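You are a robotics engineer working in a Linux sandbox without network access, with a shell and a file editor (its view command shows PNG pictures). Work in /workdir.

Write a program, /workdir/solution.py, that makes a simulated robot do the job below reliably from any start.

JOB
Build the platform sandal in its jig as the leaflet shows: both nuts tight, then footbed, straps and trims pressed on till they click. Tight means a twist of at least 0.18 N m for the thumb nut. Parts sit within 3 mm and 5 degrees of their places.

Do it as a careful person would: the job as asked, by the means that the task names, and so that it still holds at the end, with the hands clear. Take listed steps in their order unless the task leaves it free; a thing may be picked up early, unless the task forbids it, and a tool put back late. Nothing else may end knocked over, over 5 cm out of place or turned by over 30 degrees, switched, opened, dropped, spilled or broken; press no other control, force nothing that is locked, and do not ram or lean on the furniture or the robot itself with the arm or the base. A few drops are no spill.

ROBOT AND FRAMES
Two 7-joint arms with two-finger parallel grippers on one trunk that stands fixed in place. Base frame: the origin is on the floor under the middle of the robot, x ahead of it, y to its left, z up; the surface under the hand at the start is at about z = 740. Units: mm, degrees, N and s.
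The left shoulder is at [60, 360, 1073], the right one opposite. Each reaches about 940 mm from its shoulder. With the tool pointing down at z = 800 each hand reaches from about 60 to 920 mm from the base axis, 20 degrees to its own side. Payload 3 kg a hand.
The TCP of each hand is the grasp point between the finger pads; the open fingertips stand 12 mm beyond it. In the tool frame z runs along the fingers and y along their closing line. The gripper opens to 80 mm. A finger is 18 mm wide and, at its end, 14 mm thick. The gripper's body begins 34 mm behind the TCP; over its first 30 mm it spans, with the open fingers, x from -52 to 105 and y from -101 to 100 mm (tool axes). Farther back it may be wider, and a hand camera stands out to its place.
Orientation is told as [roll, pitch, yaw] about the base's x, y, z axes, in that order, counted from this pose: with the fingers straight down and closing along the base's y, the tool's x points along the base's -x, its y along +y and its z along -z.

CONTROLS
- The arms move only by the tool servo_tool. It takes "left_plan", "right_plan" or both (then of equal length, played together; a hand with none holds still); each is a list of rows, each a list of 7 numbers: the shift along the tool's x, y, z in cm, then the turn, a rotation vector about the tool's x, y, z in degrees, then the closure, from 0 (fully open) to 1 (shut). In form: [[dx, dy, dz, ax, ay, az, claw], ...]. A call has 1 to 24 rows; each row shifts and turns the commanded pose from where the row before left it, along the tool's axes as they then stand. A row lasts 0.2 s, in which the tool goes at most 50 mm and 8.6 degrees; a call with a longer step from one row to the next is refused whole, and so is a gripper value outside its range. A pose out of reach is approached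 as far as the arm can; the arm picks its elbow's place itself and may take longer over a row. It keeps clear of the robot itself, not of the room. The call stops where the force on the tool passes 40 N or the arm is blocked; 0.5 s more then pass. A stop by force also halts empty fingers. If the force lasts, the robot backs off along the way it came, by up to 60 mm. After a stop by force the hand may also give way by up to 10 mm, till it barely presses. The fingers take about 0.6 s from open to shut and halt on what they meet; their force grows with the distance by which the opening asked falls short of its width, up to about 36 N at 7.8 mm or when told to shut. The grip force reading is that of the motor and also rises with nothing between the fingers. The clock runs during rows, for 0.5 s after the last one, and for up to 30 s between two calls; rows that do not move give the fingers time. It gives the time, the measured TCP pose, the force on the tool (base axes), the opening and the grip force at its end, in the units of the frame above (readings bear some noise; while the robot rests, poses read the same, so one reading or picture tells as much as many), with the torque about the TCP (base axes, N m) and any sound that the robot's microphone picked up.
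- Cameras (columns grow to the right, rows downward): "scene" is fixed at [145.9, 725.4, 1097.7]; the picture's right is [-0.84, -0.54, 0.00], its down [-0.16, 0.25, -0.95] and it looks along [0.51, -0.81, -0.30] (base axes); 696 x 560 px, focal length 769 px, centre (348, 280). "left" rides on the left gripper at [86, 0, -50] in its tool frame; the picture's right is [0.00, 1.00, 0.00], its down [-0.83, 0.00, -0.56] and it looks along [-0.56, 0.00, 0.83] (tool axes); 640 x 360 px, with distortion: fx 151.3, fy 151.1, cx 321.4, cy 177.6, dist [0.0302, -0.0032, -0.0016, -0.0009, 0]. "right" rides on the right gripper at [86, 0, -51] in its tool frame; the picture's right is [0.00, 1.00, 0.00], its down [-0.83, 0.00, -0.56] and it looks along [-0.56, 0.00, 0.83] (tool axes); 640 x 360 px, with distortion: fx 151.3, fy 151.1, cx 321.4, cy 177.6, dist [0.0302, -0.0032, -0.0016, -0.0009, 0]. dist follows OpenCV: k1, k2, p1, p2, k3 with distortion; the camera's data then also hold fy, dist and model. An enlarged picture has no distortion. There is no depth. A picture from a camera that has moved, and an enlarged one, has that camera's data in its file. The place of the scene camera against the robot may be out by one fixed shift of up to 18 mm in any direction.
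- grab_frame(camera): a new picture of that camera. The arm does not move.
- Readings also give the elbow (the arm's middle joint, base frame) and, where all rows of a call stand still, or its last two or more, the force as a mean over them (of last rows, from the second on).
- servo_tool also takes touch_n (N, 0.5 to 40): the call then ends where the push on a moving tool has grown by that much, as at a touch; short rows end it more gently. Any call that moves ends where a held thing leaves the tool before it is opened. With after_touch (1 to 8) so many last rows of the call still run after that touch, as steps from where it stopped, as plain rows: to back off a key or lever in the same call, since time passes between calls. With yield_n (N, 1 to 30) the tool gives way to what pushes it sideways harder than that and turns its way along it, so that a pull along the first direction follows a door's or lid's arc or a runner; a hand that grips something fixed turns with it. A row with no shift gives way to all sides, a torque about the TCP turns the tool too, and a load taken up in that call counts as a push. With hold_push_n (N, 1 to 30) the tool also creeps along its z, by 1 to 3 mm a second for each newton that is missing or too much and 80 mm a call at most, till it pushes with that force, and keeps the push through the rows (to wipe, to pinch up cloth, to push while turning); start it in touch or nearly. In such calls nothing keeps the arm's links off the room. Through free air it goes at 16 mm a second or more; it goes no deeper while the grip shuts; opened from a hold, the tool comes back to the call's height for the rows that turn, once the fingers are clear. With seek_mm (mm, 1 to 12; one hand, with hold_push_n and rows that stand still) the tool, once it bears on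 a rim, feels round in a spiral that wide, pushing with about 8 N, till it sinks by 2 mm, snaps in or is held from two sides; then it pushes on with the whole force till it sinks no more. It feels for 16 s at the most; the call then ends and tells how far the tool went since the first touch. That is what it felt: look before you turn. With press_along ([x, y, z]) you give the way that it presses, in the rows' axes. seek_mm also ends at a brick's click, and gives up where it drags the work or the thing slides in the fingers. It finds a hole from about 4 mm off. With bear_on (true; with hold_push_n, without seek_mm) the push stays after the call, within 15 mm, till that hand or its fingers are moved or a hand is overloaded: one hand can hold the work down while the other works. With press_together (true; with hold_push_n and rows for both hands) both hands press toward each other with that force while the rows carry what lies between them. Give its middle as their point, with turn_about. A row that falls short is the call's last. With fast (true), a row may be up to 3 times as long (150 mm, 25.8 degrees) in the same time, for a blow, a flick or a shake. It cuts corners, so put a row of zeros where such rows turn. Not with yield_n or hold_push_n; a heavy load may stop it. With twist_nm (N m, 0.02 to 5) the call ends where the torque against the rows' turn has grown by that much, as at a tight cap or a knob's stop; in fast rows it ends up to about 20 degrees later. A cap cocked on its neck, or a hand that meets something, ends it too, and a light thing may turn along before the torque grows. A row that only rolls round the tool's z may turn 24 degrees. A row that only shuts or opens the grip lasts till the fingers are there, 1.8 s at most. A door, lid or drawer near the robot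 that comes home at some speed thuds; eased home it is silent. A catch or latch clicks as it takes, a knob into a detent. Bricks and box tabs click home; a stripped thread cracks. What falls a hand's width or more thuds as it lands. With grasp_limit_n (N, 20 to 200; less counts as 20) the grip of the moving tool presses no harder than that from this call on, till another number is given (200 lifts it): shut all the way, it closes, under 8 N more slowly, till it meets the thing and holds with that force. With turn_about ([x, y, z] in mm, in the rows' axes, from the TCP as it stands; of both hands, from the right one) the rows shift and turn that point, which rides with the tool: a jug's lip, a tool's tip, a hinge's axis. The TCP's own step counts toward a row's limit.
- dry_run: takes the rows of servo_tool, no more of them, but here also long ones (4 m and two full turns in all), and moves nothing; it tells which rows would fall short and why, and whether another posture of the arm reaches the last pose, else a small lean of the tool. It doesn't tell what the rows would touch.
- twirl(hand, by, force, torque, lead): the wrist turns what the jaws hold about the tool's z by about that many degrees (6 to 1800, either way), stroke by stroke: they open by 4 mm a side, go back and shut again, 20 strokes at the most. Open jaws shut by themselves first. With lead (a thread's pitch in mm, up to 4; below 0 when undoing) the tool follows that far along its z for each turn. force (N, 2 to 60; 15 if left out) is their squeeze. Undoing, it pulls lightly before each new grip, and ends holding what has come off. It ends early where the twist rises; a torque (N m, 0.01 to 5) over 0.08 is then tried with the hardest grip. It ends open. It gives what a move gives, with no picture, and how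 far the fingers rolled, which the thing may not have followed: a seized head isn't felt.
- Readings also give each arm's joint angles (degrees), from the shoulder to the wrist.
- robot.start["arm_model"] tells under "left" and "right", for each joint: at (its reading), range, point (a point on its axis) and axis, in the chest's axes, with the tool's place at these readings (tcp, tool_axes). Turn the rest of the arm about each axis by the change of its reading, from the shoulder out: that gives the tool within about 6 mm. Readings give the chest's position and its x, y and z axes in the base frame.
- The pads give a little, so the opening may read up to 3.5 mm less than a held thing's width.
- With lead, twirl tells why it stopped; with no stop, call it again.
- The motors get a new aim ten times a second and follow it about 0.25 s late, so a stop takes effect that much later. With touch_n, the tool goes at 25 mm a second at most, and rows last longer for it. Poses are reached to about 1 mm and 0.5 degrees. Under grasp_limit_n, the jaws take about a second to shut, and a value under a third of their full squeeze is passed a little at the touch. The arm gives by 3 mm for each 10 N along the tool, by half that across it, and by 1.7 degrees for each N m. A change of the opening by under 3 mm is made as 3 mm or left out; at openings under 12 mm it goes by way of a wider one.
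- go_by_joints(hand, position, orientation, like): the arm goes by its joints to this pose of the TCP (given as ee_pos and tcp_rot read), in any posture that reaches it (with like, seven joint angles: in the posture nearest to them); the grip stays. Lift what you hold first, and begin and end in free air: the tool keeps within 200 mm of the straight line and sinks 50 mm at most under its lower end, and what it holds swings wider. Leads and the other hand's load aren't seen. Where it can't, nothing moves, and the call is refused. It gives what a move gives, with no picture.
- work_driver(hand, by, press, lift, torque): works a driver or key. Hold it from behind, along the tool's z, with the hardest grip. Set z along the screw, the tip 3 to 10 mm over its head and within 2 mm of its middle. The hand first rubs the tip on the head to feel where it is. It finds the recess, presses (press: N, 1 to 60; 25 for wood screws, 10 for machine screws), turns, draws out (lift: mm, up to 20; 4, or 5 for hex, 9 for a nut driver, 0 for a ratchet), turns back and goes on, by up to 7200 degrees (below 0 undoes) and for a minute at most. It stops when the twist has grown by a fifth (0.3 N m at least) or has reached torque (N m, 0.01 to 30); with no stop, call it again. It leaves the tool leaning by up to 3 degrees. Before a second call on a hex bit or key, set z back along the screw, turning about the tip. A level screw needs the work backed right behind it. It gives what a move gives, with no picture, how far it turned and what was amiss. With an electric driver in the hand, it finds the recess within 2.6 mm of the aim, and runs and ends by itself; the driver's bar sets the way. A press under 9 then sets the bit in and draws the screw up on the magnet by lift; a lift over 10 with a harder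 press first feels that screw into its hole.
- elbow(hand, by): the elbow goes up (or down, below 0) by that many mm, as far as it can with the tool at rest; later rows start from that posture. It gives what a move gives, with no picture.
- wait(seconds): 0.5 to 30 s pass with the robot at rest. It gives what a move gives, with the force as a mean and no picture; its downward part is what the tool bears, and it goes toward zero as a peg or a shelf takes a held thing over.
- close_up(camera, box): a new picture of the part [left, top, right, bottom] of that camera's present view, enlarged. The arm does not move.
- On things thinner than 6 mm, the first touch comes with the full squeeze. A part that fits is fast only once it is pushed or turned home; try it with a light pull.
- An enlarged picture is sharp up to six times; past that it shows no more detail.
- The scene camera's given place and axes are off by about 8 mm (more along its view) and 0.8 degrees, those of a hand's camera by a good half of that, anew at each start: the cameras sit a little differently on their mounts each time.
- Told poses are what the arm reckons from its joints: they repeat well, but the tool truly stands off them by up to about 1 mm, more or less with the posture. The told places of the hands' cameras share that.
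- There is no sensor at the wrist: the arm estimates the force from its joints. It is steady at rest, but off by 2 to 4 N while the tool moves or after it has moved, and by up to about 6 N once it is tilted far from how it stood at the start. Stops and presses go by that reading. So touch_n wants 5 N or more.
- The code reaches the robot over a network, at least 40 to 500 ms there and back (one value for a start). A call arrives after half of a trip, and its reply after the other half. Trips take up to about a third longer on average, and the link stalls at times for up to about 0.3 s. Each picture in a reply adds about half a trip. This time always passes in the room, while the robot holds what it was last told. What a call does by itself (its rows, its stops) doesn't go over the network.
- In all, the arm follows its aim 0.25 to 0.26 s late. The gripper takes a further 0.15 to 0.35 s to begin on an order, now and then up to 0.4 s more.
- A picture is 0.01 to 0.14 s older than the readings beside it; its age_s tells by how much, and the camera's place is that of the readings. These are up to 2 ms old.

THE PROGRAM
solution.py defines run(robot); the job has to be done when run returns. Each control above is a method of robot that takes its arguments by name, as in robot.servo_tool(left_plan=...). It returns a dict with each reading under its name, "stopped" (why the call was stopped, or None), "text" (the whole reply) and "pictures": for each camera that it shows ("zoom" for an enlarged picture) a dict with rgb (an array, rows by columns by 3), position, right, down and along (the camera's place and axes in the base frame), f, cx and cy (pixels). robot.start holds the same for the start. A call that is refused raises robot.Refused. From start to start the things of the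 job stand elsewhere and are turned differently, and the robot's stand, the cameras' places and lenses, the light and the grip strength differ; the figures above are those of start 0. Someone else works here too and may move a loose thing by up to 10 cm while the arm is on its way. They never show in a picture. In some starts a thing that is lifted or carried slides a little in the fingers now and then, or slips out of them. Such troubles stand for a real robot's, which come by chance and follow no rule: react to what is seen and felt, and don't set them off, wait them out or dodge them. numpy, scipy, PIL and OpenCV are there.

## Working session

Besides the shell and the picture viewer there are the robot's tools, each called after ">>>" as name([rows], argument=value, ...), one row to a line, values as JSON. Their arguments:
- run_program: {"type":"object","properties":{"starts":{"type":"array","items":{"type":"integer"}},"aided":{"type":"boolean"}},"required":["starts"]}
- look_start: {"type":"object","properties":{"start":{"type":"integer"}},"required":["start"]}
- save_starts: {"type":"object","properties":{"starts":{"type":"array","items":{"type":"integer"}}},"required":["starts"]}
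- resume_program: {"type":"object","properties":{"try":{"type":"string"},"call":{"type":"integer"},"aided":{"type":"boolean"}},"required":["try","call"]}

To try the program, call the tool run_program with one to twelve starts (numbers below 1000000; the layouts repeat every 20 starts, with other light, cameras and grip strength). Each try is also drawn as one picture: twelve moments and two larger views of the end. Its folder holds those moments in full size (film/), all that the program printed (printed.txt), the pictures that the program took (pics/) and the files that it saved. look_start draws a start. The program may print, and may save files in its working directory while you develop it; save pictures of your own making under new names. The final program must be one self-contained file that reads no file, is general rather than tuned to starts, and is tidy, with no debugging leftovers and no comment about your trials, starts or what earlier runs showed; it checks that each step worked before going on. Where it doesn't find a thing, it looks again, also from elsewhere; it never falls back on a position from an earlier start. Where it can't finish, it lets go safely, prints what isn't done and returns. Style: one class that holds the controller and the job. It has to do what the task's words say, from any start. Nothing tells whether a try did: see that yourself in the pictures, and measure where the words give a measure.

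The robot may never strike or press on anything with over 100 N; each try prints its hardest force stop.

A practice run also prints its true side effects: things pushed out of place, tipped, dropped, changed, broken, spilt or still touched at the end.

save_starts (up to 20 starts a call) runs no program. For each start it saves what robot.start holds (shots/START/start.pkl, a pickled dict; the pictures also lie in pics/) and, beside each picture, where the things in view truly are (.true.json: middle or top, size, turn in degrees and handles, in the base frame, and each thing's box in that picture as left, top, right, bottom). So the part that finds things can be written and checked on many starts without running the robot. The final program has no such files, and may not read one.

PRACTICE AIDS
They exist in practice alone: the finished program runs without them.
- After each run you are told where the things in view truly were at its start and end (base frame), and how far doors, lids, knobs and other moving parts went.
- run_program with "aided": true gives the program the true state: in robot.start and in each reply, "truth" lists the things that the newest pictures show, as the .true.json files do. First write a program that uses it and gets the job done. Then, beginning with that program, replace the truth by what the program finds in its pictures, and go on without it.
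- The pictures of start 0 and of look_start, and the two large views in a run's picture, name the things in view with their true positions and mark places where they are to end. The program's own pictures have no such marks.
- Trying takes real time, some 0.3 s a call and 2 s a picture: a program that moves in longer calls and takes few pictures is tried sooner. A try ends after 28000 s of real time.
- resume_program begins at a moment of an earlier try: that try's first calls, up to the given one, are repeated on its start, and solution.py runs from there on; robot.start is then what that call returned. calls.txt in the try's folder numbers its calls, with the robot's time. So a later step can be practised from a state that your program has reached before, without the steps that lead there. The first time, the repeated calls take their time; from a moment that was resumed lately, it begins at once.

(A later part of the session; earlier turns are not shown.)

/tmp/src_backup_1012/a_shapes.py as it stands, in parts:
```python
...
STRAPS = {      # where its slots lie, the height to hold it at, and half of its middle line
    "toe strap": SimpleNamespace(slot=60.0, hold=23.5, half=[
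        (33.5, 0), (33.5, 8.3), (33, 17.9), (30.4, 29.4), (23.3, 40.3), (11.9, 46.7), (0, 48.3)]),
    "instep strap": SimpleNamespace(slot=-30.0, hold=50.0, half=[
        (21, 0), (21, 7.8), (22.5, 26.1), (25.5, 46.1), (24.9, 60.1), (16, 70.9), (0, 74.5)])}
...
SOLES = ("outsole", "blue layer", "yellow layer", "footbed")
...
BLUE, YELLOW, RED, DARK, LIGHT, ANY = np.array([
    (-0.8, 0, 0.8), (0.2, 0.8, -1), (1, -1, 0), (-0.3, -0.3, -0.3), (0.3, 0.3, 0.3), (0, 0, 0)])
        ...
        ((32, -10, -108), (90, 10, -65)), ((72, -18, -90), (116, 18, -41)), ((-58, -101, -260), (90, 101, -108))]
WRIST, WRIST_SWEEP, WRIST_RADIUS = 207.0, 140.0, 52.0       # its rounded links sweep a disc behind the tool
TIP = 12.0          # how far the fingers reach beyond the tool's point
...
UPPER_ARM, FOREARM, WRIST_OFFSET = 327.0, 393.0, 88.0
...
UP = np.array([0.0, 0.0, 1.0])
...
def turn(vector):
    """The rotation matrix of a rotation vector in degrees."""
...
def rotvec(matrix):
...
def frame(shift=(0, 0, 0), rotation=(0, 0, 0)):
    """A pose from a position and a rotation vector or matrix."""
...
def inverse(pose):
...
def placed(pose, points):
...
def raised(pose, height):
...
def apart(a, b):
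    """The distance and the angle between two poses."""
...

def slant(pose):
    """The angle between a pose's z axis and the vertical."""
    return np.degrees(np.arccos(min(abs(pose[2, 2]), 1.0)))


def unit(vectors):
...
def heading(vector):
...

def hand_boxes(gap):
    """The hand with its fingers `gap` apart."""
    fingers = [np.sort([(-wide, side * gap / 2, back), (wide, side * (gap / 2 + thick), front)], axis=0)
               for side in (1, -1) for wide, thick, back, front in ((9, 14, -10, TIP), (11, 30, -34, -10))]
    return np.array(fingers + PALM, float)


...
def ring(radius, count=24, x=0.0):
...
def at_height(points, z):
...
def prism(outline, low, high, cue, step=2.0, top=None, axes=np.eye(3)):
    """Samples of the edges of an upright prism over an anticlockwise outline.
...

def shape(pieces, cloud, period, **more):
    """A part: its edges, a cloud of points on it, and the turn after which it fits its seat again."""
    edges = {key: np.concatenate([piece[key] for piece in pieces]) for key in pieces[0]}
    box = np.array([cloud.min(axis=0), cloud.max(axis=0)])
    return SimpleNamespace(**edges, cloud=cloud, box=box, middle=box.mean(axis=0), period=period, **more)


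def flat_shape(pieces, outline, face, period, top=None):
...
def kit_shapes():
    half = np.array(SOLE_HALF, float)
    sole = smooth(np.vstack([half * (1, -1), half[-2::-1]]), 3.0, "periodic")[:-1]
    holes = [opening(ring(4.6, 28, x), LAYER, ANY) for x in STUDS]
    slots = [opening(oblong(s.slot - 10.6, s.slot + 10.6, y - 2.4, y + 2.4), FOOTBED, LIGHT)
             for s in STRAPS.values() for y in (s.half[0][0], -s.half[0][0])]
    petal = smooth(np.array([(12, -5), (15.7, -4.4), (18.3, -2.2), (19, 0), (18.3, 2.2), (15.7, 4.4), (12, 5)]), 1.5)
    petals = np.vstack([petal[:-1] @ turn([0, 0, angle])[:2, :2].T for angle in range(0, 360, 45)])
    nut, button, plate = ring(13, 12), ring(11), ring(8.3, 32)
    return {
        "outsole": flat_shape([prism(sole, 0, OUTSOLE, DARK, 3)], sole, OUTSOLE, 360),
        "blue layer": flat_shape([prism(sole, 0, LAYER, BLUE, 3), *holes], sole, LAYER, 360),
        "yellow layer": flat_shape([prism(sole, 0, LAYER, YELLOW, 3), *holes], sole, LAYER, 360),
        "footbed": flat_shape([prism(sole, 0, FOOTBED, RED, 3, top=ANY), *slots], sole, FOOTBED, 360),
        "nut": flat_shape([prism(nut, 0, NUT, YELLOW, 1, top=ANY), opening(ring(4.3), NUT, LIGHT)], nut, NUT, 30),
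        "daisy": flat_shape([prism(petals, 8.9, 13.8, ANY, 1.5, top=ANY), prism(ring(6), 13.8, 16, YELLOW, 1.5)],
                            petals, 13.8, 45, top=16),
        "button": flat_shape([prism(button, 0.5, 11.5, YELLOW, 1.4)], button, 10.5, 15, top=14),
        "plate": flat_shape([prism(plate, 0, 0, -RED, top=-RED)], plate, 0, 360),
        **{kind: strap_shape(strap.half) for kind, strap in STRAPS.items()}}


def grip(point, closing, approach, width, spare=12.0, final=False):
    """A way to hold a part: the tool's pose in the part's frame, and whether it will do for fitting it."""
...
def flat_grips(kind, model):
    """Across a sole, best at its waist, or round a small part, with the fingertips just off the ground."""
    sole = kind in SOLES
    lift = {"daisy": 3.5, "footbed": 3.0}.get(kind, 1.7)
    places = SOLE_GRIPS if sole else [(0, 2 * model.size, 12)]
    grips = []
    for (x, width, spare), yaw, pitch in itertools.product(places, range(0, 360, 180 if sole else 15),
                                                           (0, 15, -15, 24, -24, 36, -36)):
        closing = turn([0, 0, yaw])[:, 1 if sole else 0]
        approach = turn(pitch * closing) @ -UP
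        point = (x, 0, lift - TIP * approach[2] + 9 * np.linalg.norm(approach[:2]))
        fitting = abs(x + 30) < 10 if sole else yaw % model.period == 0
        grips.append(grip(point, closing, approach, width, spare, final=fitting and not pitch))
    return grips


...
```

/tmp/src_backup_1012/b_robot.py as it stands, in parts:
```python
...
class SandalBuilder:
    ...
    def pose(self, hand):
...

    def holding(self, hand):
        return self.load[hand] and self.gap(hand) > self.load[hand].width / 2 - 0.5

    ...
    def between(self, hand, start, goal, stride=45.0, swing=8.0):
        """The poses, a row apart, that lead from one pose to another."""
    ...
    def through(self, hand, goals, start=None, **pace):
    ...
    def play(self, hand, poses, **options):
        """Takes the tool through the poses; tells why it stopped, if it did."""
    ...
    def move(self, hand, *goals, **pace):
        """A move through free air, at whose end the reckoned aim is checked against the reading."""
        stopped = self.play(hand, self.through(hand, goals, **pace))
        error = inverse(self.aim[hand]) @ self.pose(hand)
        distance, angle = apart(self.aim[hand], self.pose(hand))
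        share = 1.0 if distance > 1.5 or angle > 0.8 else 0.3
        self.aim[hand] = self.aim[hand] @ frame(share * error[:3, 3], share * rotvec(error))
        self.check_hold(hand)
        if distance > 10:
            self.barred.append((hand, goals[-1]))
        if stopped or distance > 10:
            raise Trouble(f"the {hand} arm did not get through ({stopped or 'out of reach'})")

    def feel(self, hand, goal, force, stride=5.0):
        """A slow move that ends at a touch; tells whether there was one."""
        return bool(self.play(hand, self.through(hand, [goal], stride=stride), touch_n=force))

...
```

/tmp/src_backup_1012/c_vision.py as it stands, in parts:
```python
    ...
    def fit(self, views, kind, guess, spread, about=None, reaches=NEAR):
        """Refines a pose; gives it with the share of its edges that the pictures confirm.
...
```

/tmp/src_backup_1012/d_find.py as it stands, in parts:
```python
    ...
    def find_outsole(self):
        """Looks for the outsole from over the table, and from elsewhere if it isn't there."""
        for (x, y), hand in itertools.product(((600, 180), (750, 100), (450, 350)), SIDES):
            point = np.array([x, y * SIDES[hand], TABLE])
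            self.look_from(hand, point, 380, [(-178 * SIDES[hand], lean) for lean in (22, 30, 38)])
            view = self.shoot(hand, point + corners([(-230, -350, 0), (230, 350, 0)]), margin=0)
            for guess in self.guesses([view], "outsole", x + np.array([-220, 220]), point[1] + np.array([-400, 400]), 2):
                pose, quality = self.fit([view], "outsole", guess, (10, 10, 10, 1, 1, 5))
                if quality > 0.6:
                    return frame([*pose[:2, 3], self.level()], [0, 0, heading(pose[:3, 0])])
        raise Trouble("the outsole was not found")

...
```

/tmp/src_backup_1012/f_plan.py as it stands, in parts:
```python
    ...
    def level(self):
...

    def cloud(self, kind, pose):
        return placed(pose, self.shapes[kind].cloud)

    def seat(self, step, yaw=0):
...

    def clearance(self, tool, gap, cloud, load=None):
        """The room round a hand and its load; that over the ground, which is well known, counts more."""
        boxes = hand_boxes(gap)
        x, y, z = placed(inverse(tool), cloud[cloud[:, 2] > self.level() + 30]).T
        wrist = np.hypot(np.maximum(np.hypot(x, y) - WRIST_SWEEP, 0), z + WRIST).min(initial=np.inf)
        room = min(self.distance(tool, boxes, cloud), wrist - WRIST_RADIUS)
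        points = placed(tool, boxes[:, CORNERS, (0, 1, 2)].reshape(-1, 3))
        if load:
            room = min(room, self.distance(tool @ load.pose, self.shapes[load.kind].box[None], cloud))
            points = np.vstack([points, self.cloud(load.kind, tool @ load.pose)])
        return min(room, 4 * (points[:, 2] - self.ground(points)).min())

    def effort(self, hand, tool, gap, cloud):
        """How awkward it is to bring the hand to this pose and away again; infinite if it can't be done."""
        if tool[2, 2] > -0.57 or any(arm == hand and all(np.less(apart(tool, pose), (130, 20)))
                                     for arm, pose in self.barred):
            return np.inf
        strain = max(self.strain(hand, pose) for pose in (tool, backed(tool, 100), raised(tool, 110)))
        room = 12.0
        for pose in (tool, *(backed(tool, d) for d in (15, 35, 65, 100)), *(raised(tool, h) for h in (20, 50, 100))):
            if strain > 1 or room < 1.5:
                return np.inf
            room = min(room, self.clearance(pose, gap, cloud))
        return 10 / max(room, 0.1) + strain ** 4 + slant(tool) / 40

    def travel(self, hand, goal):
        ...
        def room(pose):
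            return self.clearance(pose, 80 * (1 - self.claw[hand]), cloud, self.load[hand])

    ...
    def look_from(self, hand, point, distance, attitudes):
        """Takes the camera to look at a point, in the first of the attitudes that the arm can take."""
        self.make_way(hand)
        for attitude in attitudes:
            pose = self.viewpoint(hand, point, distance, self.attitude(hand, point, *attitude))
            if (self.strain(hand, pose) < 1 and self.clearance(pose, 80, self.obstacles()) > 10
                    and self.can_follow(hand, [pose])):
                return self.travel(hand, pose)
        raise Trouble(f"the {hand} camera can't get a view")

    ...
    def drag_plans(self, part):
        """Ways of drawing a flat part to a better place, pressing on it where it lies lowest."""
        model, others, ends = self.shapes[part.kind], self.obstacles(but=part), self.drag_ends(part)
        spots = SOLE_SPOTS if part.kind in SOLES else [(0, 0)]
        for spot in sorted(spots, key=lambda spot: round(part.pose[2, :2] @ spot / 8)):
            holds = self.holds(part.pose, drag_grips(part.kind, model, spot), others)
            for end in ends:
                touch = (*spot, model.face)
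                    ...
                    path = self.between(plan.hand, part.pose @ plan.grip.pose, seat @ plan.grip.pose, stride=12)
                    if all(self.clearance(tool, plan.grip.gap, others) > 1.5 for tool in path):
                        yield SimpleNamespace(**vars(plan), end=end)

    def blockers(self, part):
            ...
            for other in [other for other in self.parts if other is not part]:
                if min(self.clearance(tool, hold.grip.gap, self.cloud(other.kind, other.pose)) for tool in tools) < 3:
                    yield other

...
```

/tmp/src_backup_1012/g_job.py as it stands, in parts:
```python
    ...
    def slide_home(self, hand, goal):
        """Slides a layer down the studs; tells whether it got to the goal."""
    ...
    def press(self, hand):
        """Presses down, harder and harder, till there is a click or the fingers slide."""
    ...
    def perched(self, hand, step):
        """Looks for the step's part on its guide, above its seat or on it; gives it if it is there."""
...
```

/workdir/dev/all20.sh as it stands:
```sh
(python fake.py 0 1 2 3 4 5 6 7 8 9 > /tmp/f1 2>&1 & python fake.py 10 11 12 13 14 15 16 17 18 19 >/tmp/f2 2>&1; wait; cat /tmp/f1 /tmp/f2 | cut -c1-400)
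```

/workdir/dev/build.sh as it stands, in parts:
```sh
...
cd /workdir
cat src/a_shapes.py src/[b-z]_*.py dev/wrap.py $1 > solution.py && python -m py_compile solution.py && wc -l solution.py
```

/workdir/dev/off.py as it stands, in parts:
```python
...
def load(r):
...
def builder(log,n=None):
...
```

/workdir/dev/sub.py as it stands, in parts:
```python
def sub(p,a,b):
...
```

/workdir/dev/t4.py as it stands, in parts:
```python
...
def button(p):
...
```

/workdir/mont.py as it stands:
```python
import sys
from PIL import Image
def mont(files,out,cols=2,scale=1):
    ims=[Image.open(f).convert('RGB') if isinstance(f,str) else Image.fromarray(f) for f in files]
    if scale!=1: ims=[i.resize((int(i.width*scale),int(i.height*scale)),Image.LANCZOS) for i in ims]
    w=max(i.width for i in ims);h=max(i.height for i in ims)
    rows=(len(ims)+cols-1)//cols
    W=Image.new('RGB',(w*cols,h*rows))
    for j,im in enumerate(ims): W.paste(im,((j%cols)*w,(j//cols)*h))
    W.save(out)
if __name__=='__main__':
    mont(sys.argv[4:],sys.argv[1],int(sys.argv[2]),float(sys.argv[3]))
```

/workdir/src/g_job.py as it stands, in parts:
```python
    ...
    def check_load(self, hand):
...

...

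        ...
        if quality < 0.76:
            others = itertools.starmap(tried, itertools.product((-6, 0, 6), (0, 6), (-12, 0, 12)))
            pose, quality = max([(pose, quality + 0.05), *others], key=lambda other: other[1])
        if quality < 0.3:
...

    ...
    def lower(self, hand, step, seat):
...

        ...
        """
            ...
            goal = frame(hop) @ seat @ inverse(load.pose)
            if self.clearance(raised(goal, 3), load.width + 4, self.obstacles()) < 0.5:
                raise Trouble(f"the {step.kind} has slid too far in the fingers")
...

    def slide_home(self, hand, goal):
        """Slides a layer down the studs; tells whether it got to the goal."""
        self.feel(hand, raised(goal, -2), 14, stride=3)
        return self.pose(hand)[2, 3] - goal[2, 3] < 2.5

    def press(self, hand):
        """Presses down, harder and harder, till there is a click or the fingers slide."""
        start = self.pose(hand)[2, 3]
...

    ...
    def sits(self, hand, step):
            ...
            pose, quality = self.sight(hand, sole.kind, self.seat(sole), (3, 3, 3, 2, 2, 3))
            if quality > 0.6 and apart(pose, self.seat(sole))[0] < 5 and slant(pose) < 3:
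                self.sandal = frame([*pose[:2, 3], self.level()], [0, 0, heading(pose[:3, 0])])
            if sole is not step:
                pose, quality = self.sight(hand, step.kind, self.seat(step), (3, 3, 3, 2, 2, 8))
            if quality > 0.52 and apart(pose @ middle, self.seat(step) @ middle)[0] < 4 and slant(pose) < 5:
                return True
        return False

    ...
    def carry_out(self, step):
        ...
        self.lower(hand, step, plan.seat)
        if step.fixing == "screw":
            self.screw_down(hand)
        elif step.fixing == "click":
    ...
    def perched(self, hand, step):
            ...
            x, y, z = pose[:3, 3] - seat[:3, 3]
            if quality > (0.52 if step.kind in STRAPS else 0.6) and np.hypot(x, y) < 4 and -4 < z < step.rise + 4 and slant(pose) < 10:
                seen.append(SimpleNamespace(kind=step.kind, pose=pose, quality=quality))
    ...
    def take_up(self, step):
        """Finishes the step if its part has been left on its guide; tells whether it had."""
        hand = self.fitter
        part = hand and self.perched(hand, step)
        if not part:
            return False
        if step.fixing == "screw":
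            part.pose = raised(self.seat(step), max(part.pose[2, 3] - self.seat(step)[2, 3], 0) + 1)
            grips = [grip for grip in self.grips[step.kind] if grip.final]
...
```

```bash
cd /workdir/dev; cat > /tmp/a.py <<'EOF'
from sub import *
A,B,C,D,E,F,G=('src/'+n for n in('a_shapes.py','b_robot.py','c_vision.py','d_find.py','e_scan.py','f_plan.py','g_job.py'))
# fix 1
sub(B,'''        """A slow move that ends at a touch; tells whether there was one."""
        return bool(self.play(hand, self.through(hand, [goal], stride=stride), touch_n=force))''','''        """A slow move that ends at a touch; tells why it stopped, if it did."""
        return self.play(hand, self.through(hand, [goal], stride=stride), touch_n=force) or ""''')
sub(B,'''    def holding(self, hand):''','''    def force(self, hand):
        return np.linalg.norm(self.state[f"{hand}_ft_force"])

    def holding(self, hand):''')
sub(B,'''        error = inverse(self.aim[hand]) @ self.pose(hand)
        distance, angle = apart(self.aim[hand], self.pose(hand))
        share = 1.0 if distance > 1.5 or angle > 0.8 else 0.3
        self.aim[hand] = self.aim[hand] @ frame(share * error[:3, 3], share * rotvec(error))
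''','''        distance, angle = apart(self.aim[hand], self.pose(hand))
        self.aim[hand] = toward(self.aim[hand], self.pose(hand), 1.0 if distance > 1.5 or angle > 0.8 else 0.3)
''')
sub(A,'''def slant(pose):''','''def toward(a, b, share):
    """The pose that lies this share of the way from one pose to another."""
    step = inverse(a) @ b
    return a @ frame(share * step[:3, 3], share * rotvec(step))


def slant(pose):''')
between(G,'    def slide_home(','    def press(self','''    def slide_home(self, hand, goal):
        """Slides a layer down the studs; tells whether it got to the goal without being forced."""
        if self.force(hand) > 8 or "limit" in self.feel(hand, raised(goal, -2), 14, stride=3):
            return False
        return self.force(hand) < 14 and self.pose(hand)[2, 3] - goal[2, 3] < 2.5

''')
sub(G,'''            if quality > 0.6 and apart(pose, self.seat(sole))[0] < 5 and slant(pose) < 3:
                self.sandal = frame([*pose[:2, 3], self.level()], [0, 0, heading(pose[:3, 0])])
''','''            shift = apart(pose, self.seat(sole))[0]
            if convincing(sole.kind, quality) and shift < 5 and slant(pose) < 3:
                self.sandal = toward(self.sandal, self.grounded(pose), 0.25 if shift < 3 else 1.0)
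''')
sub(G,'''            if quality > 0.52 and apart(pose @ middle, self.seat(step) @ middle)[0] < 4 and slant(pose) < 5:
''','''            shift = apart(pose @ middle, self.seat(step) @ middle)[0]
            if convincing(step.kind, quality) and shift < 4 and slant(pose) < 5:
''')
sub(G,'''if quality > (0.52 if step.kind in STRAPS else 0.6) and np.hypot''','''if convincing(step.kind, quality) and np.hypot''')
sub(A,'''def hand_boxes(gap):''','''def convincing(kind, quality):
    """Whether a fit on the sandal, where edges lie close together, is too good to be a mistaken one."""
    return quality > (0.52 if kind in STRAPS else 0.6)


def hand_boxes(gap):''')
sub(F,'''    def cloud(self, kind, pose):''','''    def grounded(self, pose):
        """The pose on the board that lies under this one."""
        return frame([*pose[:2, 3], self.level()], [0, 0, heading(pose[:3, 0])])

    def cloud(self, kind, pose):''')
sub(D,'''return frame([*pose[:2, 3], self.level()], [0, 0, heading(pose[:3, 0])])''','return self.grounded(pose)')
between(G,'''        """Finishes the step if its part''','''        if step.fixing == "screw":
            part.pose''','''        """Finishes the step if its part has been left on its guide; tells whether it had."""
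        hand = self.fitter
        part = hand and self.perched(hand, step)
        height = part.pose[2, 3] - self.seat(step)[2, 3] if part else None
        if not part or step.fixing == "stack" and height > step.rise - 4:       # it only lies on top of the studs
            return False
''')
sub(G,'max(part.pose[2, 3] - self.seat(step)[2, 3], 0) + 1','max(height, 0) + 1')
# fix 2
sub(A,'''WRIST, WRIST_SWEEP, WRIST_RADIUS = 207.0, 140.0, 52.0       # its rounded links sweep a disc behind the tool''','''WRIST, WRIST_SWEEP, WRIST_RADIUS = 207.0, 100.0, 52.0       # its rounded links sweep a disc behind the tool''')
between(F,'    def clearance(','        points = placed(tool','''    def clearance(self, hand, tool, gap, cloud, load=None):
        """The room round a hand and its load; that over the ground, which is well known, counts more."""
        boxes = hand_boxes(gap)
        hub = at_height(WRIST_OFFSET / 2 * unit(placed(inverse(tool), self.shoulder[hand])[:2]), -WRIST)
        x, y, z = (placed(inverse(tool), cloud[cloud[:, 2] > self.level() + 30]) - hub).T
        wrist = np.hypot(np.maximum(np.hypot(x, y) - WRIST_SWEEP, 0), z).min(initial=np.inf)
        room = min(self.distance(tool, boxes, cloud), wrist - WRIST_RADIUS)
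''')
sub(F,'self.clearance(pose, gap, cloud))','self.clearance(hand, pose, gap, cloud))')
sub(F,'self.clearance(pose, 80 * (1','self.clearance(hand, pose, 80 * (1')
sub(F,'self.clearance(pose, 80, self','self.clearance(hand, pose, 80, self')
sub(F,'self.clearance(tool, plan.grip.gap','self.clearance(plan.hand, tool, plan.grip.gap')
sub(F,'''                if min(self.clearance(tool, hold.grip.gap, self.cloud(other.kind, other.pose)) for tool in tools) < 3:''','''                cloud = self.cloud(other.kind, other.pose)
                if min(self.clearance(hold.hand, tool, hold.grip.gap, cloud) for tool in tools) < 3:''')
sub(G,'self.clearance(raised(goal, 3)','self.clearance(hand, raised(goal, 3)')
sub(A,'(0, 15, -15, 24, -24, 36, -36)):\n        closing = turn([0, 0, yaw])[:, 1 if','(0, 15, -15, 24, -24, 30, -30, 36, -36)):\n        closing = turn([0, 0, yaw])[:, 1 if')
# fix 3
sub(A,'''def shape(pieces''','''def dome(profile, cue):
    """The edges of a round cap by its profile (radius, z): its wall, the crease above that, and its bends."""
    profile = np.array(profile, float)
    slopes = unit(np.diff(profile, axis=0))
    wall = prism(ring(profile[0, 0]), *profile[:2, 1], cue, 1.4)
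    pieces = [{key: column[wall["point"][:, 2] < profile[1, 1]] for key, column in wall.items()}]
    for bend, crease in ((1, ANY), *((bend, None) for bend in range(1, len(slopes)))):
        radius, z = profile[bend]
        rim = prism(ring(radius, 48), z, z, cue, 1.4, top=crease)
        two, one = (dz * rim["two"] - dr * UP for dr, dz in slopes[bend - 1:bend + 1])
        pieces.append({**rim, "one": one, "two": two})
    return pieces


def shape(pieces''')
sub(A,'flat_shape([prism(button, 0.5, 11.5, YELLOW, 1.4)], button','flat_shape(dome([(11, 0), (11, 10), (8.3, 12.4), (0, 14)], YELLOW), button')
sub(G,'''            others = itertools.starmap(tried, itertools.product((-6, 0, 6), (0, 6), (-12, 0, 12)))
''','''            pitches = (-12, 0, 12) if load.kind in (*SOLES, *STRAPS) else (0,)
            others = itertools.starmap(tried, itertools.product((-6, 0, 6), (0, 6), pitches))
''')
EOF
python - < /tmp/a.py; bash build.sh dev/full.py; cd /workdir; grep -n 'clearance(' src/*.py dev/*.py | cut -c1-170
cat > /tmp/a.py <<'EOF'
import glob,re,numpy as np,collections
Q=collections.defaultdict(list)
for f in sorted(glob.glob('runs/02[3-6]_start*/notes.txt')):
    for l in open(f):
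        m=re.search(r'sight (.*?) q([\d.]+) \[(.*?)\]',l)
        if m: Q[m.group(1)].append(float(m.group(2)))
for k,v in Q.items(): print(k,len(v),np.sort(v)[:14],np.median(v))
EOF
python /tmp/a.py
```

```text
1641 solution.py
src/f_plan.py:46:    def clearance(self, hand, tool, gap, cloud, load=None):
src/f_plan.py:69:            room = min(room, self.clearance(hand, pose, gap, cloud))
src/f_plan.py:77:            return self.clearance(hand, pose, 80 * (1 - self.claw[hand]), cloud, self.load[hand])
src/f_plan.py:111:            if (self.strain(hand, pose) < 1 and self.clearance(hand, pose, 80, self.obstacles()) > 10
src/f_plan.py:204:                    if all(self.clearance(plan.hand, tool, plan.grip.gap, others) > 1.5 for tool in path):
src/f_plan.py:215:                if min(self.clearance(hold.hand, tool, hold.grip.gap, cloud) for tool in tools) < 3:
src/g_job.py:156:            if self.clearance(hand, raised(goal, 3), load.width + 4, self.obstacles()) < 0.5:
dev/why.py:9:            rooms=[f.clearance(p,g.gap,cloud) for p in (T,*(backed(T,d) for d in (15,35,65,100)),*(raised(T,d) for d in (20,50,100)))]
blue layer 464 [0. 0. 0. 0. 0. 0. 0. 0. 0. 0. 0. 0. 0. 0.] 0.48
yellow layer 400 [0.16 0.18 0.19 0.2  0.2  0.2  0.2  0.2  0.2  0.2  0.21 0.21 0.21 0.21] 0.3
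nut 160 [0.14 0.17 0.18 0.34 0.35 0.38 0.39 0.39 0.39 0.39 0.4  0.4  0.4  0.4 ] 0.47
footbed 187 [0.   0.04 0.04 0.15 0.18 0.27 0.28 0.29 0.32 0.33 0.36 0.37 0.39 0.39] 0.73
toe strap 32 [0.04 0.11 0.11 0.18 0.25 0.32 0.73 0.74 0.76 0.77 0.77 0.78 0.78 0.79] 0.8
instep strap 36 [0.02 0.02 0.05 0.06 0.1  0.12 0.13 0.14 0.15 0.16 0.17 0.2  0.58 0.61] 0.64
plate 59 [0.63 0.64 0.65 0.65 0.66 0.68 0.69 0.7  0.71 0.72 0.72 0.74 0.75 0.76] 0.86
daisy 27 [0.29 0.3  0.34 0.36 0.7  0.71 0.72 0.72 0.72 0.73 0.73 0.73 0.74 0.74] 0.74
button 48 [0.3  0.3  0.31 0.33 0.33 0.34 0.38 0.41 0.41 0.41 0.42 0.42 0.42 0.43] 0.46
```

```bash
cd /workdir; cat > /tmp/a.py <<'EOF'
import glob,re,numpy as np,collections
Q=collections.defaultdict(list)
for f in sorted(glob.glob('runs/02[3-6]_start*/notes.txt')):
    L=open(f).read().strip().split('\n')+['STEP 12 end ']
    for a,l in zip(L,L[1:]):
        m=re.search(r'sight (.*?) q([\d.]+) \[(.*?)\]',a)
        if m and 'STEP' in l and 'AGAIN' not in l: Q[m.group(1)].append(float(m.group(2)))
for k,v in Q.items(): print(k,len(v),np.sort(v)[:12],np.median(v))
EOF
python /tmp/a.py; cd dev; cat > /tmp/a.py <<'EOF'
from off import *
import pickle,random
cases=pickle.load(open('/tmp/button.pkl','rb'));random.seed(1);random.shuffle(cases)
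print(collections.Counter(c[1] for c in cases) if 'collections' in dir() else set(c[1] for c in cases))
import glob
# seated buttons: the last view of each finished run
for d in sorted(glob.glob('/workdir/runs/02[456]_start*')):
    try: log=pickle.load(open(d+'/log.pkl','rb'))
    except Exception: continue
    fits=[e for e in log if e.get('fit')=='button']
    if not fits or 'built' not in open(d+'/printed.txt').read(): continue
    e=fits[-1];b=builder(log);v=load(log,e['views'][0]) if False else None
    print(d[-11:],e['views'],round(e['q'],2),end='; ')
EOF
cat off.py
```

```text
blue layer 107 [0.52 0.76 0.77 0.77 0.77 0.77 0.78 0.79 0.79 0.79 0.8  0.8 ] 0.83
yellow layer 69 [0.47 0.74 0.83 0.84 0.85 0.85 0.85 0.85 0.85 0.86 0.86 0.86] 0.87
nut 58 [0.71 0.72 0.72 0.73 0.73 0.74 0.75 0.75 0.75 0.76 0.77 0.77] 0.83
footbed 28 [0.86 0.87 0.88 0.89 0.89 0.9  0.9  0.9  0.9  0.9  0.9  0.9 ] 0.91
toe strap 26 [0.73 0.74 0.76 0.77 0.77 0.78 0.78 0.79 0.79 0.79 0.81 0.84] 0.845
instep strap 24 [0.58 0.61 0.61 0.63 0.63 0.64 0.64 0.64 0.64 0.65 0.69 0.69] 0.69
daisy 23 [0.7  0.71 0.72 0.72 0.72 0.73 0.73 0.73 0.74 0.74 0.74 0.74] 0.74
button 22 [0.69 0.74 0.74 0.75 0.77 0.78 0.81 0.82 0.82 0.83 0.83 0.83] 0.83
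import sys,pickle,glob,time,numpy as np,cv2
sys.path.append('/workdir')
from mont import mont
exec(''.join(open(f).read() for f in sorted(glob.glob('/workdir/src/[a-z]_*.py'))).replace('def run(','def run_('))
np.set_printoptions(precision=1,suppress=True,linewidth=190)
def rundir(r):
    return r if '/' in str(r) else sorted(glob.glob(f'/workdir/runs/*{r}'))[-1]
def load(r):
    log=pickle.load(open(rundir(r)+'/log.pkl','rb'))
    V=[]
    for e in log:
        if 'view' in e:
            d=e['view'];V.append(SimpleNamespace(hand=d['hand'],tool=d['tool'],f=d['f'],centre=d['centre'],rgb=cv2.imdecode(d['png'],-1),free=cv2.imdecode(d['free'],-1),blurs={},tag=e['tag'],n=e['n'],truth=e['truth'],gap=e['gap'],lens=e['lens']))
    for view in V:
        colours = np.log(view.rgb[::4, ::4][view.free[::4, ::4] > 0] + 12.0)
        colours = colours[colours.sum(axis=1) > np.percentile(colours.sum(axis=1), 30)]
        tint = np.ptp(colours, axis=1)
        view.grey = np.median(colours[tint <= np.percentile(tint, 25)], axis=0)
    return log,V
def builder(log,n=None):
    b=SandalBuilder.__new__(SandalBuilder)
    snaps=[e for e in log if 'snapshot' in e and (n is None or e['n']<=n)] or [e for e in log if 'snapshot' in e][:1]
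    b.__dict__.update(pickle.loads(snaps[-1]['snapshot']));b.shapes=kit_shapes();b.grips={kind: (strap_grips if kind in STRAPS else flat_grips)(kind, model) for kind, model in b.shapes.items()}
    return b
def overlay(b,v,kind,pose,k=1,im=None,col=(0,255,0)):
    if im is None: im=cv2.resize(v.rgb,None,fx=k,fy=k,interpolation=cv2.INTER_CUBIC)
    _,px,_=b.shown_edges(v,b.shapes[kind] if isinstance(kind,str) else kind,pose)
    for p in px: cv2.circle(im,tuple(np.round(((p+.5)*k-.5)*4).astype(int)),2*k,col,-1,shift=2)
    return im
def zoom(b,v,kind,pose,pts=None,size=(426,400),fill=0.8,dots=True):
    b.lens[v.hand]=v.lens
    px=b.project(v,b.cloud(kind,pose) if pts is None else placed(pose,pts));c=(px.min(0)+px.max(0))/2;K=fill*min(size/np.ptp(px,axis=0))
    M=np.array([[K,0,size[0]/2-K*c[0]],[0,K,size[1]/2-K*c[1]]])
    im=cv2.warpAffine(v.rgb,M,size,flags=cv2.INTER_CUBIC)
    im=np.clip(im*(200/np.percentile(im,95)),0,255).astype(np.uint8)
    _,p,_=b.shown_edges(v,b.shapes[kind],pose)
    for q in p@M[:,:2].T+M[:,2] if dots else (): cv2.circle(im,tuple(np.round(q).astype(int)),1,(0,255,0),-1)
    return im
def sheet(ims,cols=3,name='/tmp/m.png'):
    ims=list(ims)+[ims[0]*0]*(-len(ims)%cols)
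    cv2.imwrite(name,np.vstack([np.hstack(ims[i:i+cols]) for i in range(0,len(ims),cols)])[...,::-1])
def bestfits(log,V,kind):
    vs={v.n:v for v in V};seen={}
    for e in log:
        if e.get('fit')==kind and len(e['views'])==1 and e['q']>=seen.get(e['views'][0],e)['q']: seen[e['views'][0]]=e
    return [(vs[n],e) for n,e in seen.items()]
```

```bash
cd /workdir/dev; cat > /tmp/a.py <<'EOF'
from off import *
for d in sorted(glob.glob('/workdir/runs/02[456]_start*')):
    try: log,V=load(d)
    except Exception: continue
    vs={v.n:v for v in V}
    out=[]
    b=builder(log)
    for e in log:
        if e.get('fit')=='button' and len(e['views'])==1 and 'sight' in vs[e['views'][0]].tag:
            v=vs[e['views'][0]];b.lens[v.hand]=v.lens
            p,q=b.fit([v],'button',e['guess'],(3,3,3,2,2,8) if 'sits' in v.tag else (3,3,4,4,4,8))
            out.append(f"{'S' if 'sits' in v.tag else 'p'} {e['q']:.2f}>{q:.2f} d{np.linalg.norm(p[:3,3]-e['guess'][:3,3]):.1f} s{slant(p):.0f}")
    print(d[-11:],' | '.join(out)[:260])
EOF
timeout 560 python - < /tmp/a.py
```

```text
024_start22 p 0.64>0.90 d2.1 s0 | p 0.65>0.90 d2.1 s0 | p 0.72>0.90 d2.1 s0 | p 0.36>0.29 d1.4 s0 | p 0.36>0.29 d1.4 s0 | p 0.41>0.29 d1.4 s0 | p 0.20>0.21 d0.7 s0 | p 0.20>0.21 d0.7 s0 | p 0.17>0.21 d0.7 s0 | p 0.60>0.84 d1.6 s1 | p 0.62>0.84 d1.6 s1 | p 0.73>0.84 d1.6 s
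024_start25 p 0.66>0.87 d3.0 s1 | p 0.66>0.87 d3.0 s1 | p 0.73>0.87 d3.0 s1 | p 0.30>0.29 d0.6 s1 | p 0.11>0.29 d0.6 s1 | p 0.40>0.29 d0.6 s1 | p 0.60>0.87 d1.8 s0 | p 0.60>0.87 d1.8 s0 | p 0.75>0.87 d1.8 s0 | p 0.24>0.25 d1.3 s0 | p 0.33>0.25 d1.3 s0 | p 0.42>0.25 d1.3 s
024_start28 p 0.62>0.30 d1.3 s1 | p 0.68>0.30 d1.3 s1 | p 0.70>0.30 d1.3 s1 | p 0.33>0.29 d1.1 s0 | p 0.33>0.29 d1.1 s0 | p 0.37>0.29 d1.1 s0 | p 0.86>0.91 d2.1 s0 | p 0.86>0.91 d2.1 s0 | p 0.89>0.91 d2.1 s0 | p 0.14>0.34 d1.1 s1 | p 0.16>0.34 d1.1 s1 | p 0.14>0.34 d1.1 s
024_start29 p 0.63>0.41 d0.9 s1 | p 0.71>0.41 d0.9 s1 | p 0.73>0.41 d0.9 s1 | p 0.12>0.22 d0.4 s0 | p 0.12>0.22 d0.4 s0 | p 0.25>0.22 d0.4 s0 | p 0.37>0.39 d1.0 s1 | p 0.36>0.39 d1.0 s1 | p 0.35>0.39 d1.0 s1 | p 0.59>0.88 d2.0 s1 | p 0.59>0.88 d2.0 s1 | p 0.82>0.88 d2.0 s
024_start31 p 0.65>0.87 d1.9 s1 | p 0.68>0.87 d1.9 s1 | p 0.76>0.87 d1.9 s1 | p 0.33>0.27 d1.0 s1 | p 0.30>0.27 d1.0 s1 | p 0.20>0.27 d1.0 s1 | p 0.34>0.30 d0.6 s0 | p 0.34>0.30 d0.6 s0 | p 0.27>0.30 d0.6 s0 | p 0.82>0.90 d1.9 s1 | p 0.83>0.90 d1.9 s1 | p 0.82>0.90 d1.9 s
024_start33 p 0.75>0.91 d1.2 s0 | p 0.73>0.91 d1.2 s0 | p 0.84>0.91 d1.2 s0 | p 0.16>0.27 d1.1 s0 | p 0.09>0.27 d1.1 s0 | p 0.12>0.27 d1.1 s0 | p 0.33>0.32 d1.2 s0 | p 0.30>0.32 d1.2 s0 | p 0.30>0.32 d1.2 s0 | p 0.60>0.84 d1.1 s1 | p 0.61>0.84 d1.1 s1 | p 0.74>0.84 d1.1 s
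024_start34 p 0.63>0.89 d2.9 s1 | p 0.66>0.89 d2.9 s1 | p 0.73>0.89 d2.9 s1 | p 0.17>0.14 d0.5 s0 | p 0.16>0.14 d0.5 s0 | p 0.22>0.14 d0.5 s0 | p 0.29>0.29 d1.0 s0 | p 0.35>0.29 d1.0 s0 | p 0.37>0.29 d1.0 s0 | p 0.59>0.78 d1.1 s0 | p 0.61>0.78 d1.1 s0 | p 0.70>0.78 d1.1 s
024_start37 p 0.70>0.91 d2.1 s1 | p 0.72>0.91 d2.1 s1 | p 0.84>0.91 d2.1 s1 | p 0.19>0.22 d1.3 s0 | p 0.13>0.22 d1.3 s0 | p 0.18>0.22 d1.3 s0 | p 0.24>0.27 d0.3 s0 | p 0.26>0.27 d0.3 s0 | p 0.22>0.27 d0.3 s0 | p 0.63>0.85 d1.0 s1 | p 0.63>0.85 d1.0 s1 | p 0.70>0.85 d1.0 s
025_start22 p 0.55>0.91 d2.4 s1 | p 0.58>0.91 d2.4 s1 | p 0.73>0.91 d2.4 s1 | p 0.33>0.29 d0.5 s1 | p 0.35>0.29 d0.5 s1 | p 0.38>0.29 d0.5 s1 | p 0.23>0.17 d0.9 s0 | p 0.20>0.17 d0.9 s0 | p 0.17>0.17 d0.9 s0 | p 0.65>0.83 d1.6 s1 | p 0.71>0.83 d1.6 s1 | p 0.72>0.83 d1.6 s
025_start25 p 0.63>0.88 d2.1 s1 | p 0.64>0.88 d2.1 s1 | p 0.81>0.88 d2.1 s1 | p 0.32>0.29 d0.4 s0 | p 0.28>0.29 d0.4 s0 | p 0.39>0.29 d0.4 s0 | p 0.32>0.31 d0.6 s1 | p 0.34>0.31 d0.6 s1 | p 0.35>0.31 d0.6 s1 | p 0.80>0.90 d1.2 s1 | p 0.78>0.90 d1.2 s1 | p 0.88>0.90 d1.2 s
025_start28 p 0.56>0.35 d1.0 s1 | p 0.65>0.35 d1.0 s1 | p 0.67>0.35 d1.0 s1 | p 0.31>0.28 d0.7 s0 | p 0.32>0.28 d0.7 s0 | p 0.40>0.28 d0.7 s0 | p 0.07>0.11 d0.3 s0 | p 0.12>0.11 d0.3 s0 | p 0.12>0.11 d0.3 s0 | p 0.83>0.89 d0.6 s0 | p 0.58>0.89 d0.6 s0 | p 0.85>0.89 d0.6 s
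025_start29 p 0.65>0.28 d2.4 s1 | p 0.66>0.28 d2.4 s1 | p 0.76>0.28 d2.4 s1 | p 0.22>0.22 d0.3 s0 | p 0.24>0.22 d0.3 s0 | p 0.29>0.22 d0.3 s0 | p 0.35>0.37 d0.2 s1 | p 0.32>0.37 d0.2 s1 | p 0.34>0.37 d0.2 s1 | p 0.72>0.81 d0.7 s1 | p 0.71>0.81 d0.7 s1 | p 0.85>0.81 d0.7 s
025_start31 p 0.66>0.88 d2.8 s1 | p 0.68>0.88 d2.8 s1 | p 0.76>0.88 d2.8 s1 | p 0.12>0.27 d0.7 s1 | p 0.13>0.27 d0.7 s1 | p 0.11>0.27 d0.7 s1 | p 0.30>0.27 d0.4 s1 | p 0.29>0.27 d0.4 s1 | p 0.24>0.27 d0.4 s1 | p 0.81>0.90 d1.5 s1 | p 0.80>0.90 d1.5 s1 | p 0.70>0.90 d1.5 s
025_start33 p 0.70>0.89 d1.9 s0 | p 0.73>0.89 d1.9 s0 | p 0.79>0.89 d1.9 s0 | p 0.23>0.27 d0.3 s1 | p 0.13>0.27 d0.3 s1 | p 0.13>0.27 d0.3 s1 | p 0.32>0.35 d0.5 s0 | p 0.29>0.35 d0.5 s0 | p 0.34>0.35 d0.5 s0 | p 0.71>0.83 d0.7 s1 | p 0.59>0.83 d0.7 s1 | p 0.70>0.83 d0.7 s
025_start34 p 0.73>0.90 d1.9 s1 | p 0.74>0.90 d1.9 s1 | p 0.80>0.90 d1.9 s1 | p 0.26>0.29 d0.5 s1 | p 0.26>0.29 d0.5 s1 | p 0.16>0.29 d0.5 s1 | p 0.30>0.29 d1.2 s0 | p 0.30>0.29 d1.2 s0 | p 0.32>0.29 d1.2 s0 | p 0.60>0.84 d0.7 s0 | p 0.61>0.84 d0.7 s0 | p 0.79>0.84 d0.7 s
025_start37 p 0.74>0.92 d2.2 s1 | p 0.76>0.92 d2.2 s1 | p 0.82>0.92 d2.2 s1 | p 0.12>0.27 d0.7 s1 | p 0.11>0.27 d0.7 s1 | p 0.14>0.27 d0.7 s1 | p 0.25>0.23 d1.5 s1 | p 0.28>0.23 d1.5 s1 | p 0.27>0.23 d1.5 s1 | p 0.59>0.85 d0.7 s1 | p 0.59>0.85 d0.7 s1 | p 0.68>0.85 d0.7 s
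026_start40 p 0.34>0.29 d0.4 s0 | p 0.33>0.29 d0.4 s0 | p 0.40>0.29 d0.4 s0 | p 0.33>0.35 d1.7 s1 | p 0.30>0.35 d1.7 s1 | p 0.33>0.35 d1.7 s1 | p 0.22>0.23 d0.7 s1 | p 0.19>0.23 d0.7 s1 | p 0.22>0.23 d0.7 s1 | p 0.79>0.94 d2.5 s2 | p 0.79>0.94 d2.5 s2 | p 0.81>0.94 d2.5 s
026_start41 p 0.78>0.77 d3.8 s1 | p 0.78>0.77 d3.8 s1 | p 0.84>0.77 d3.8 s1 | p 0.35>0.30 d1.7 s0 | p 0.35>0.30 d1.7 s0 | p 0.39>0.30 d1.7 s0 | p 0.19>0.18 d0.7 s0 | p 0.19>0.18 d0.7 s0 | p 0.18>0.18 d0.7 s0 | p 0.78>0.87 d0.6 s1 | p 0.55>0.87 d0.6 s1 | p 0.74>0.87 d0.6 s
026_start44 p 0.77>0.91 d1.8 s1 | p 0.79>0.91 d1.8 s1 | p 0.85>0.91 d1.8 s1 | p 0.32>0.28 d0.6 s1 | p 0.35>0.28 d0.6 s1 | p 0.41>0.28 d0.6 s1 | p 0.25>0.15 d0.2 s0 | p 0.21>0.15 d0.2 s0 | p 0.21>0.15 d0.2 s0 | p 0.81>0.87 d1.7 s1 | p 0.77>0.87 d1.7 s1 | p 0.75>0.87 d1.7 s
026_start46 p 0.62>0.86 d2.8 s1 | p 0.66>0.86 d2.8 s1 | p 0.78>0.86 d2.8 s1 | p 0.20>0.23 d1.4 s1 | p 0.20>0.23 d1.4 s1 | p 0.37>0.23 d1.4 s1 | p 0.32>0.35 d1.1 s1 | p 0.35>0.35 d1.1 s1 | p 0.31>0.35 d1.1 s1 | p 0.60>0.80 d1.6 s1 | p 0.65>0.80 d1.6 s1 | p 0.87>0.80 d1.6 s
026_start49 p 0.55>0.32 d1.4 s1 | p 0.59>0.32 d1.4 s1 | p 0.72>0.32 d1.4 s1 | p 0.24>0.19 d0.5 s1 | p 0.24>0.19 d0.5 s1 | p 0.19>0.19 d0.5 s1 | p 0.35>0.32 d0.3 s1 | p 0.36>0.32 d0.3 s1 | p 0.33>0.32 d0.3 s1 | p 0.65>0.85 d1.4 s1 | p 0.69>0.85 d1.4 s1 | p 0.82>0.85 d1.4 s
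026_start50 p 0.71>0.87 d2.8 s1 | p 0.73>0.87 d2.8 s1 | p 0.79>0.87 d2.8 s1 | p 0.36>0.31 d0.4 s0 | p 0.37>0.31 d0.4 s0 | p 0.40>0.31 d0.4 s0 | p 0.40>0.41 d1.6 s1 | p 0.39>0.41 d1.6 s1 | p 0.39>0.41 d1.6 s1 | p 0.79>0.88 d0.6 s0 | p 0.79>0.88 d0.6 s0 | p 0.74>0.88 d0.6 s
026_start52 p 0.72>0.90 d1.8 s0 | p 0.72>0.90 d1.8 s0 | p 0.80>0.90 d1.8 s0 | p 0.30>0.18 d0.5 s0 | p 0.16>0.18 d0.5 s0 | p 0.29>0.18 d0.5 s0 | p 0.24>0.29 d0.4 s1 | p 0.25>0.29 d0.4 s1 | p 0.25>0.29 d0.4 s1 | p 0.82>0.90 d0.3 s0 | p 0.60>0.90 d0.3 s0 | p 0.80>0.90 d0.3 s
026_start53 p 0.70>0.88 d3.0 s1 | p 0.76>0.88 d3.0 s1 | p 0.76>0.88 d3.0 s1 | p 0.29>0.21 d0.4 s0 | p 0.29>0.21 d0.4 s0 | p 0.24>0.21 d0.4 s0 | p 0.34>0.33 d0.8 s0 | p 0.35>0.33 d0.8 s0 | p 0.37>0.33 d0.8 s0 | p 0.65>0.80 d1.2 s2 | p 0.66>0.80 d1.2 s2 | p 0.77>0.80 d1.2 s
026_start54 p 0.64>0.41 d1.3 s1 | p 0.65>0.41 d1.3 s1 | p 0.69>0.41 d1.3 s1 | p 0.11>0.25 d0.5 s1 | p 0.25>0.25 d0.5 s1 | p 0.12>0.25 d0.5 s1 | p 0.62>0.83 d1.1 s1 | p 0.62>0.83 d1.1 s1 | p 0.75>0.83 d1.1 s1 | p 0.33>0.30 d2.0 s1 | p 0.33>0.30 d2.0 s1 | p 0.40>0.30 d2.0 s
026_start55 p 0.20>0.23 d1.7 s0 | p 0.29>0.23 d1.7 s0 | p 0.20>0.23 d1.7 s0 | p 0.17>0.26 d1.9 s1 | p 0.19>0.26 d1.9 s1 | p 0.19>0.26 d1.9 s1 | p 0.32>0.25 d1.2 s1 | p 0.36>0.25 d1.2 s1 | p 0.36>0.25 d1.2 s1 | p 0.21>0.21 d0.8 s0 | p 0.24>0.21 d0.8 s0 | p 0.20>0.21 d0.8 s
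026_start57 p 0.78>0.93 d2.3 s0 | p 0.79>0.93 d2.3 s0 | p 0.87>0.93 d2.3 s0 | p 0.26>0.26 d1.4 s1 | p 0.26>0.26 d1.4 s1 | p 0.24>0.26 d1.4 s1 | p 0.27>0.26 d1.4 s1 | p 0.27>0.26 d1.4 s1 | p 0.32>0.26 d1.4 s1 | p 0.77>0.87 d0.6 s1 | p 0.77>0.87 d0.6 s1 | p 0.73>0.87 d0.6 s
026_start59 p 0.66>0.26 d2.4 s0 | p 0.67>0.26 d2.4 s0 | p 0.68>0.26 d2.4 s0 | p 0.28>0.29 d0.5 s1 | p 0.22>0.29 d0.5 s1 | p 0.40>0.29 d0.5 s1 | p 0.30>0.30 d0.3 s2 | p 0.28>0.30 d0.3 s2 | p 0.29>0.30 d0.3 s2 | p 0.66>0.87 d0.6 s1 | p 0.66>0.87 d0.6 s1 | p 0.74>0.87 d0.6 s
```

```bash
cd /workdir/dev; sed -i "s/'sight' in vs\[e\['views'\]\[0\]\].tag/'sits' in vs[e['views'][0]].tag/; s/print(d\[-11:\],' | '.join(out)\[:260\])/print(d[-2:],' | '.join(out)[:80],end=' || ')/" /tmp/a.py; timeout 560 python - < /tmp/a.py
```

```text
22  || 25  || 28  || 29  || 31  || 33  || 34  || 37  || 22 S 0.74>0.84 d0.9 s0 || 25 S 0.83>0.91 d0.8 s0 || 28  || 29  || 31 S 0.81>0.87 d1.2 s0 || 33  || 34  || 37  || 40 S 0.89>0.89 d1.0 s0 || 41 S 0.77>0.84 d1.2 s0 || 44 S 0.85>0.91 d1.8 s0 || 46  || 49 S 0.69>0.81 d1.2 s0 || 50 S 0.85>0.89 d0.8 s0 || 52 S 0.83>0.91 d2.0 s0 || 53 S 0.82>0.86 d1.4 s0 || 54 S 0.88>0.90 d1.7 s0 || 55 S 0.75>0.83 d1.6 s0 || 57 S 0.83>0.89 d1.1 s0 || 59 S 0.86>0.91 d2.3 s0 || 
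```

```bash
cd /workdir/dev; timeout 570 bash all20.sh 2>&1 | cut -c1-330
```

```text
(no output)
```

```bash
cd /workdir/dev; pkill -f fake.py; cat /tmp/f1 /tmp/f2 | cut -c1-300; export PYTHONUNBUFFERED=1; bash all20.sh 2>&1 | cut -c1-330
```

```text
10 26s r:blu r:yel l:blu l:yel l:blu r:nut l:nut drag:foo/0[ 0. 60.] r:foo l:toe l:insW/20(12) > l:ins/45 r:dai r:but
11 38s r:blu r:yel l:blu r:nut > r:yel drag:blu/0[-16. -58.] l:blu r:nut r:nut drag:foo/0[ 0. 60.] r:foo r:toe/14(13) > l:toe/15 r:insW > l:ins/45 r:dai r:but
12 94s r:blu r:yel l:blu r:but > r:nut > r:nut > l:yel drag:blu/0[ 42. -42.] l:blu r:nut r:nut drag:foo/0[ 0. 60.] r:foo l:toeW(11) > r:toe/45 r:insW > l:ins/45 r:dai r:but
13 69s r:blu r:yel l:blu r:but > r:nut > l:yel drag:blu/0[ 30. -52.] l:blu r:nut r:nut drag:foo/0[16. 58.] r:foo l:toeW/12(13) > r:toe/45 r:insW/12(10) > l:ins/40 r:dai r:but
14 66s r:blu r:yel l:blu r:dai > r:but > l:yel l:blu l:nut r:nut drag:foo/0[23. 87.] r:foo l:toe/2 > l:toe r:insW > l:ins/45 r:dai r:but
15 46s r:blu r:yel l:blu r:but/24(12) > r:nut > l:yel l:blu r:nut r:nut drag:foo/0[ 0. 60.] r:foo l:toeW/20(13) > r:toe/45 r:insW(9) > l:ins/55 r:dai r:but
16 40s r:blu r:yel l:blu l:yel l:blu l:nut r:nut/15(14) > r:nut drag:foo/0[ 0. 60.] r:foo l:toeW(12) > r:toe/45 r:ins r:dai r:but
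17 49s r:blu r:yel l:blu r:nut/15 > l:yel drag:blu/0[ 16. -58.] l:blu r:nut r:nut(12) > r:nut drag:foo/0[ 0. 60.] r:foo r:toeW/20(14) > r:toe/40(10) r:insW/12(10) > l:ins/45 r:dai r:but
18 35s r:blu r:yel l:blu r:dai > r:yel l:blu r:nut r:nut drag:foo/0[ 0. 60.] r:foo r:toeW(11) > r:toe/45 r:insW(9) > l:ins/45 r:dai r:but
19 68s r:blu r:yel l:blu r:but > l:yel l:blu r:nut r:nut drag:foo/24[ 0. 90.] r:foo l:toeW(13) > r:toe/45 r:insW/12(10) > l:ins/40 r:dai r:but
Still running in the background as job /tmp/bash_jobs.1000/dd80adee8858 (pid 9609).
```

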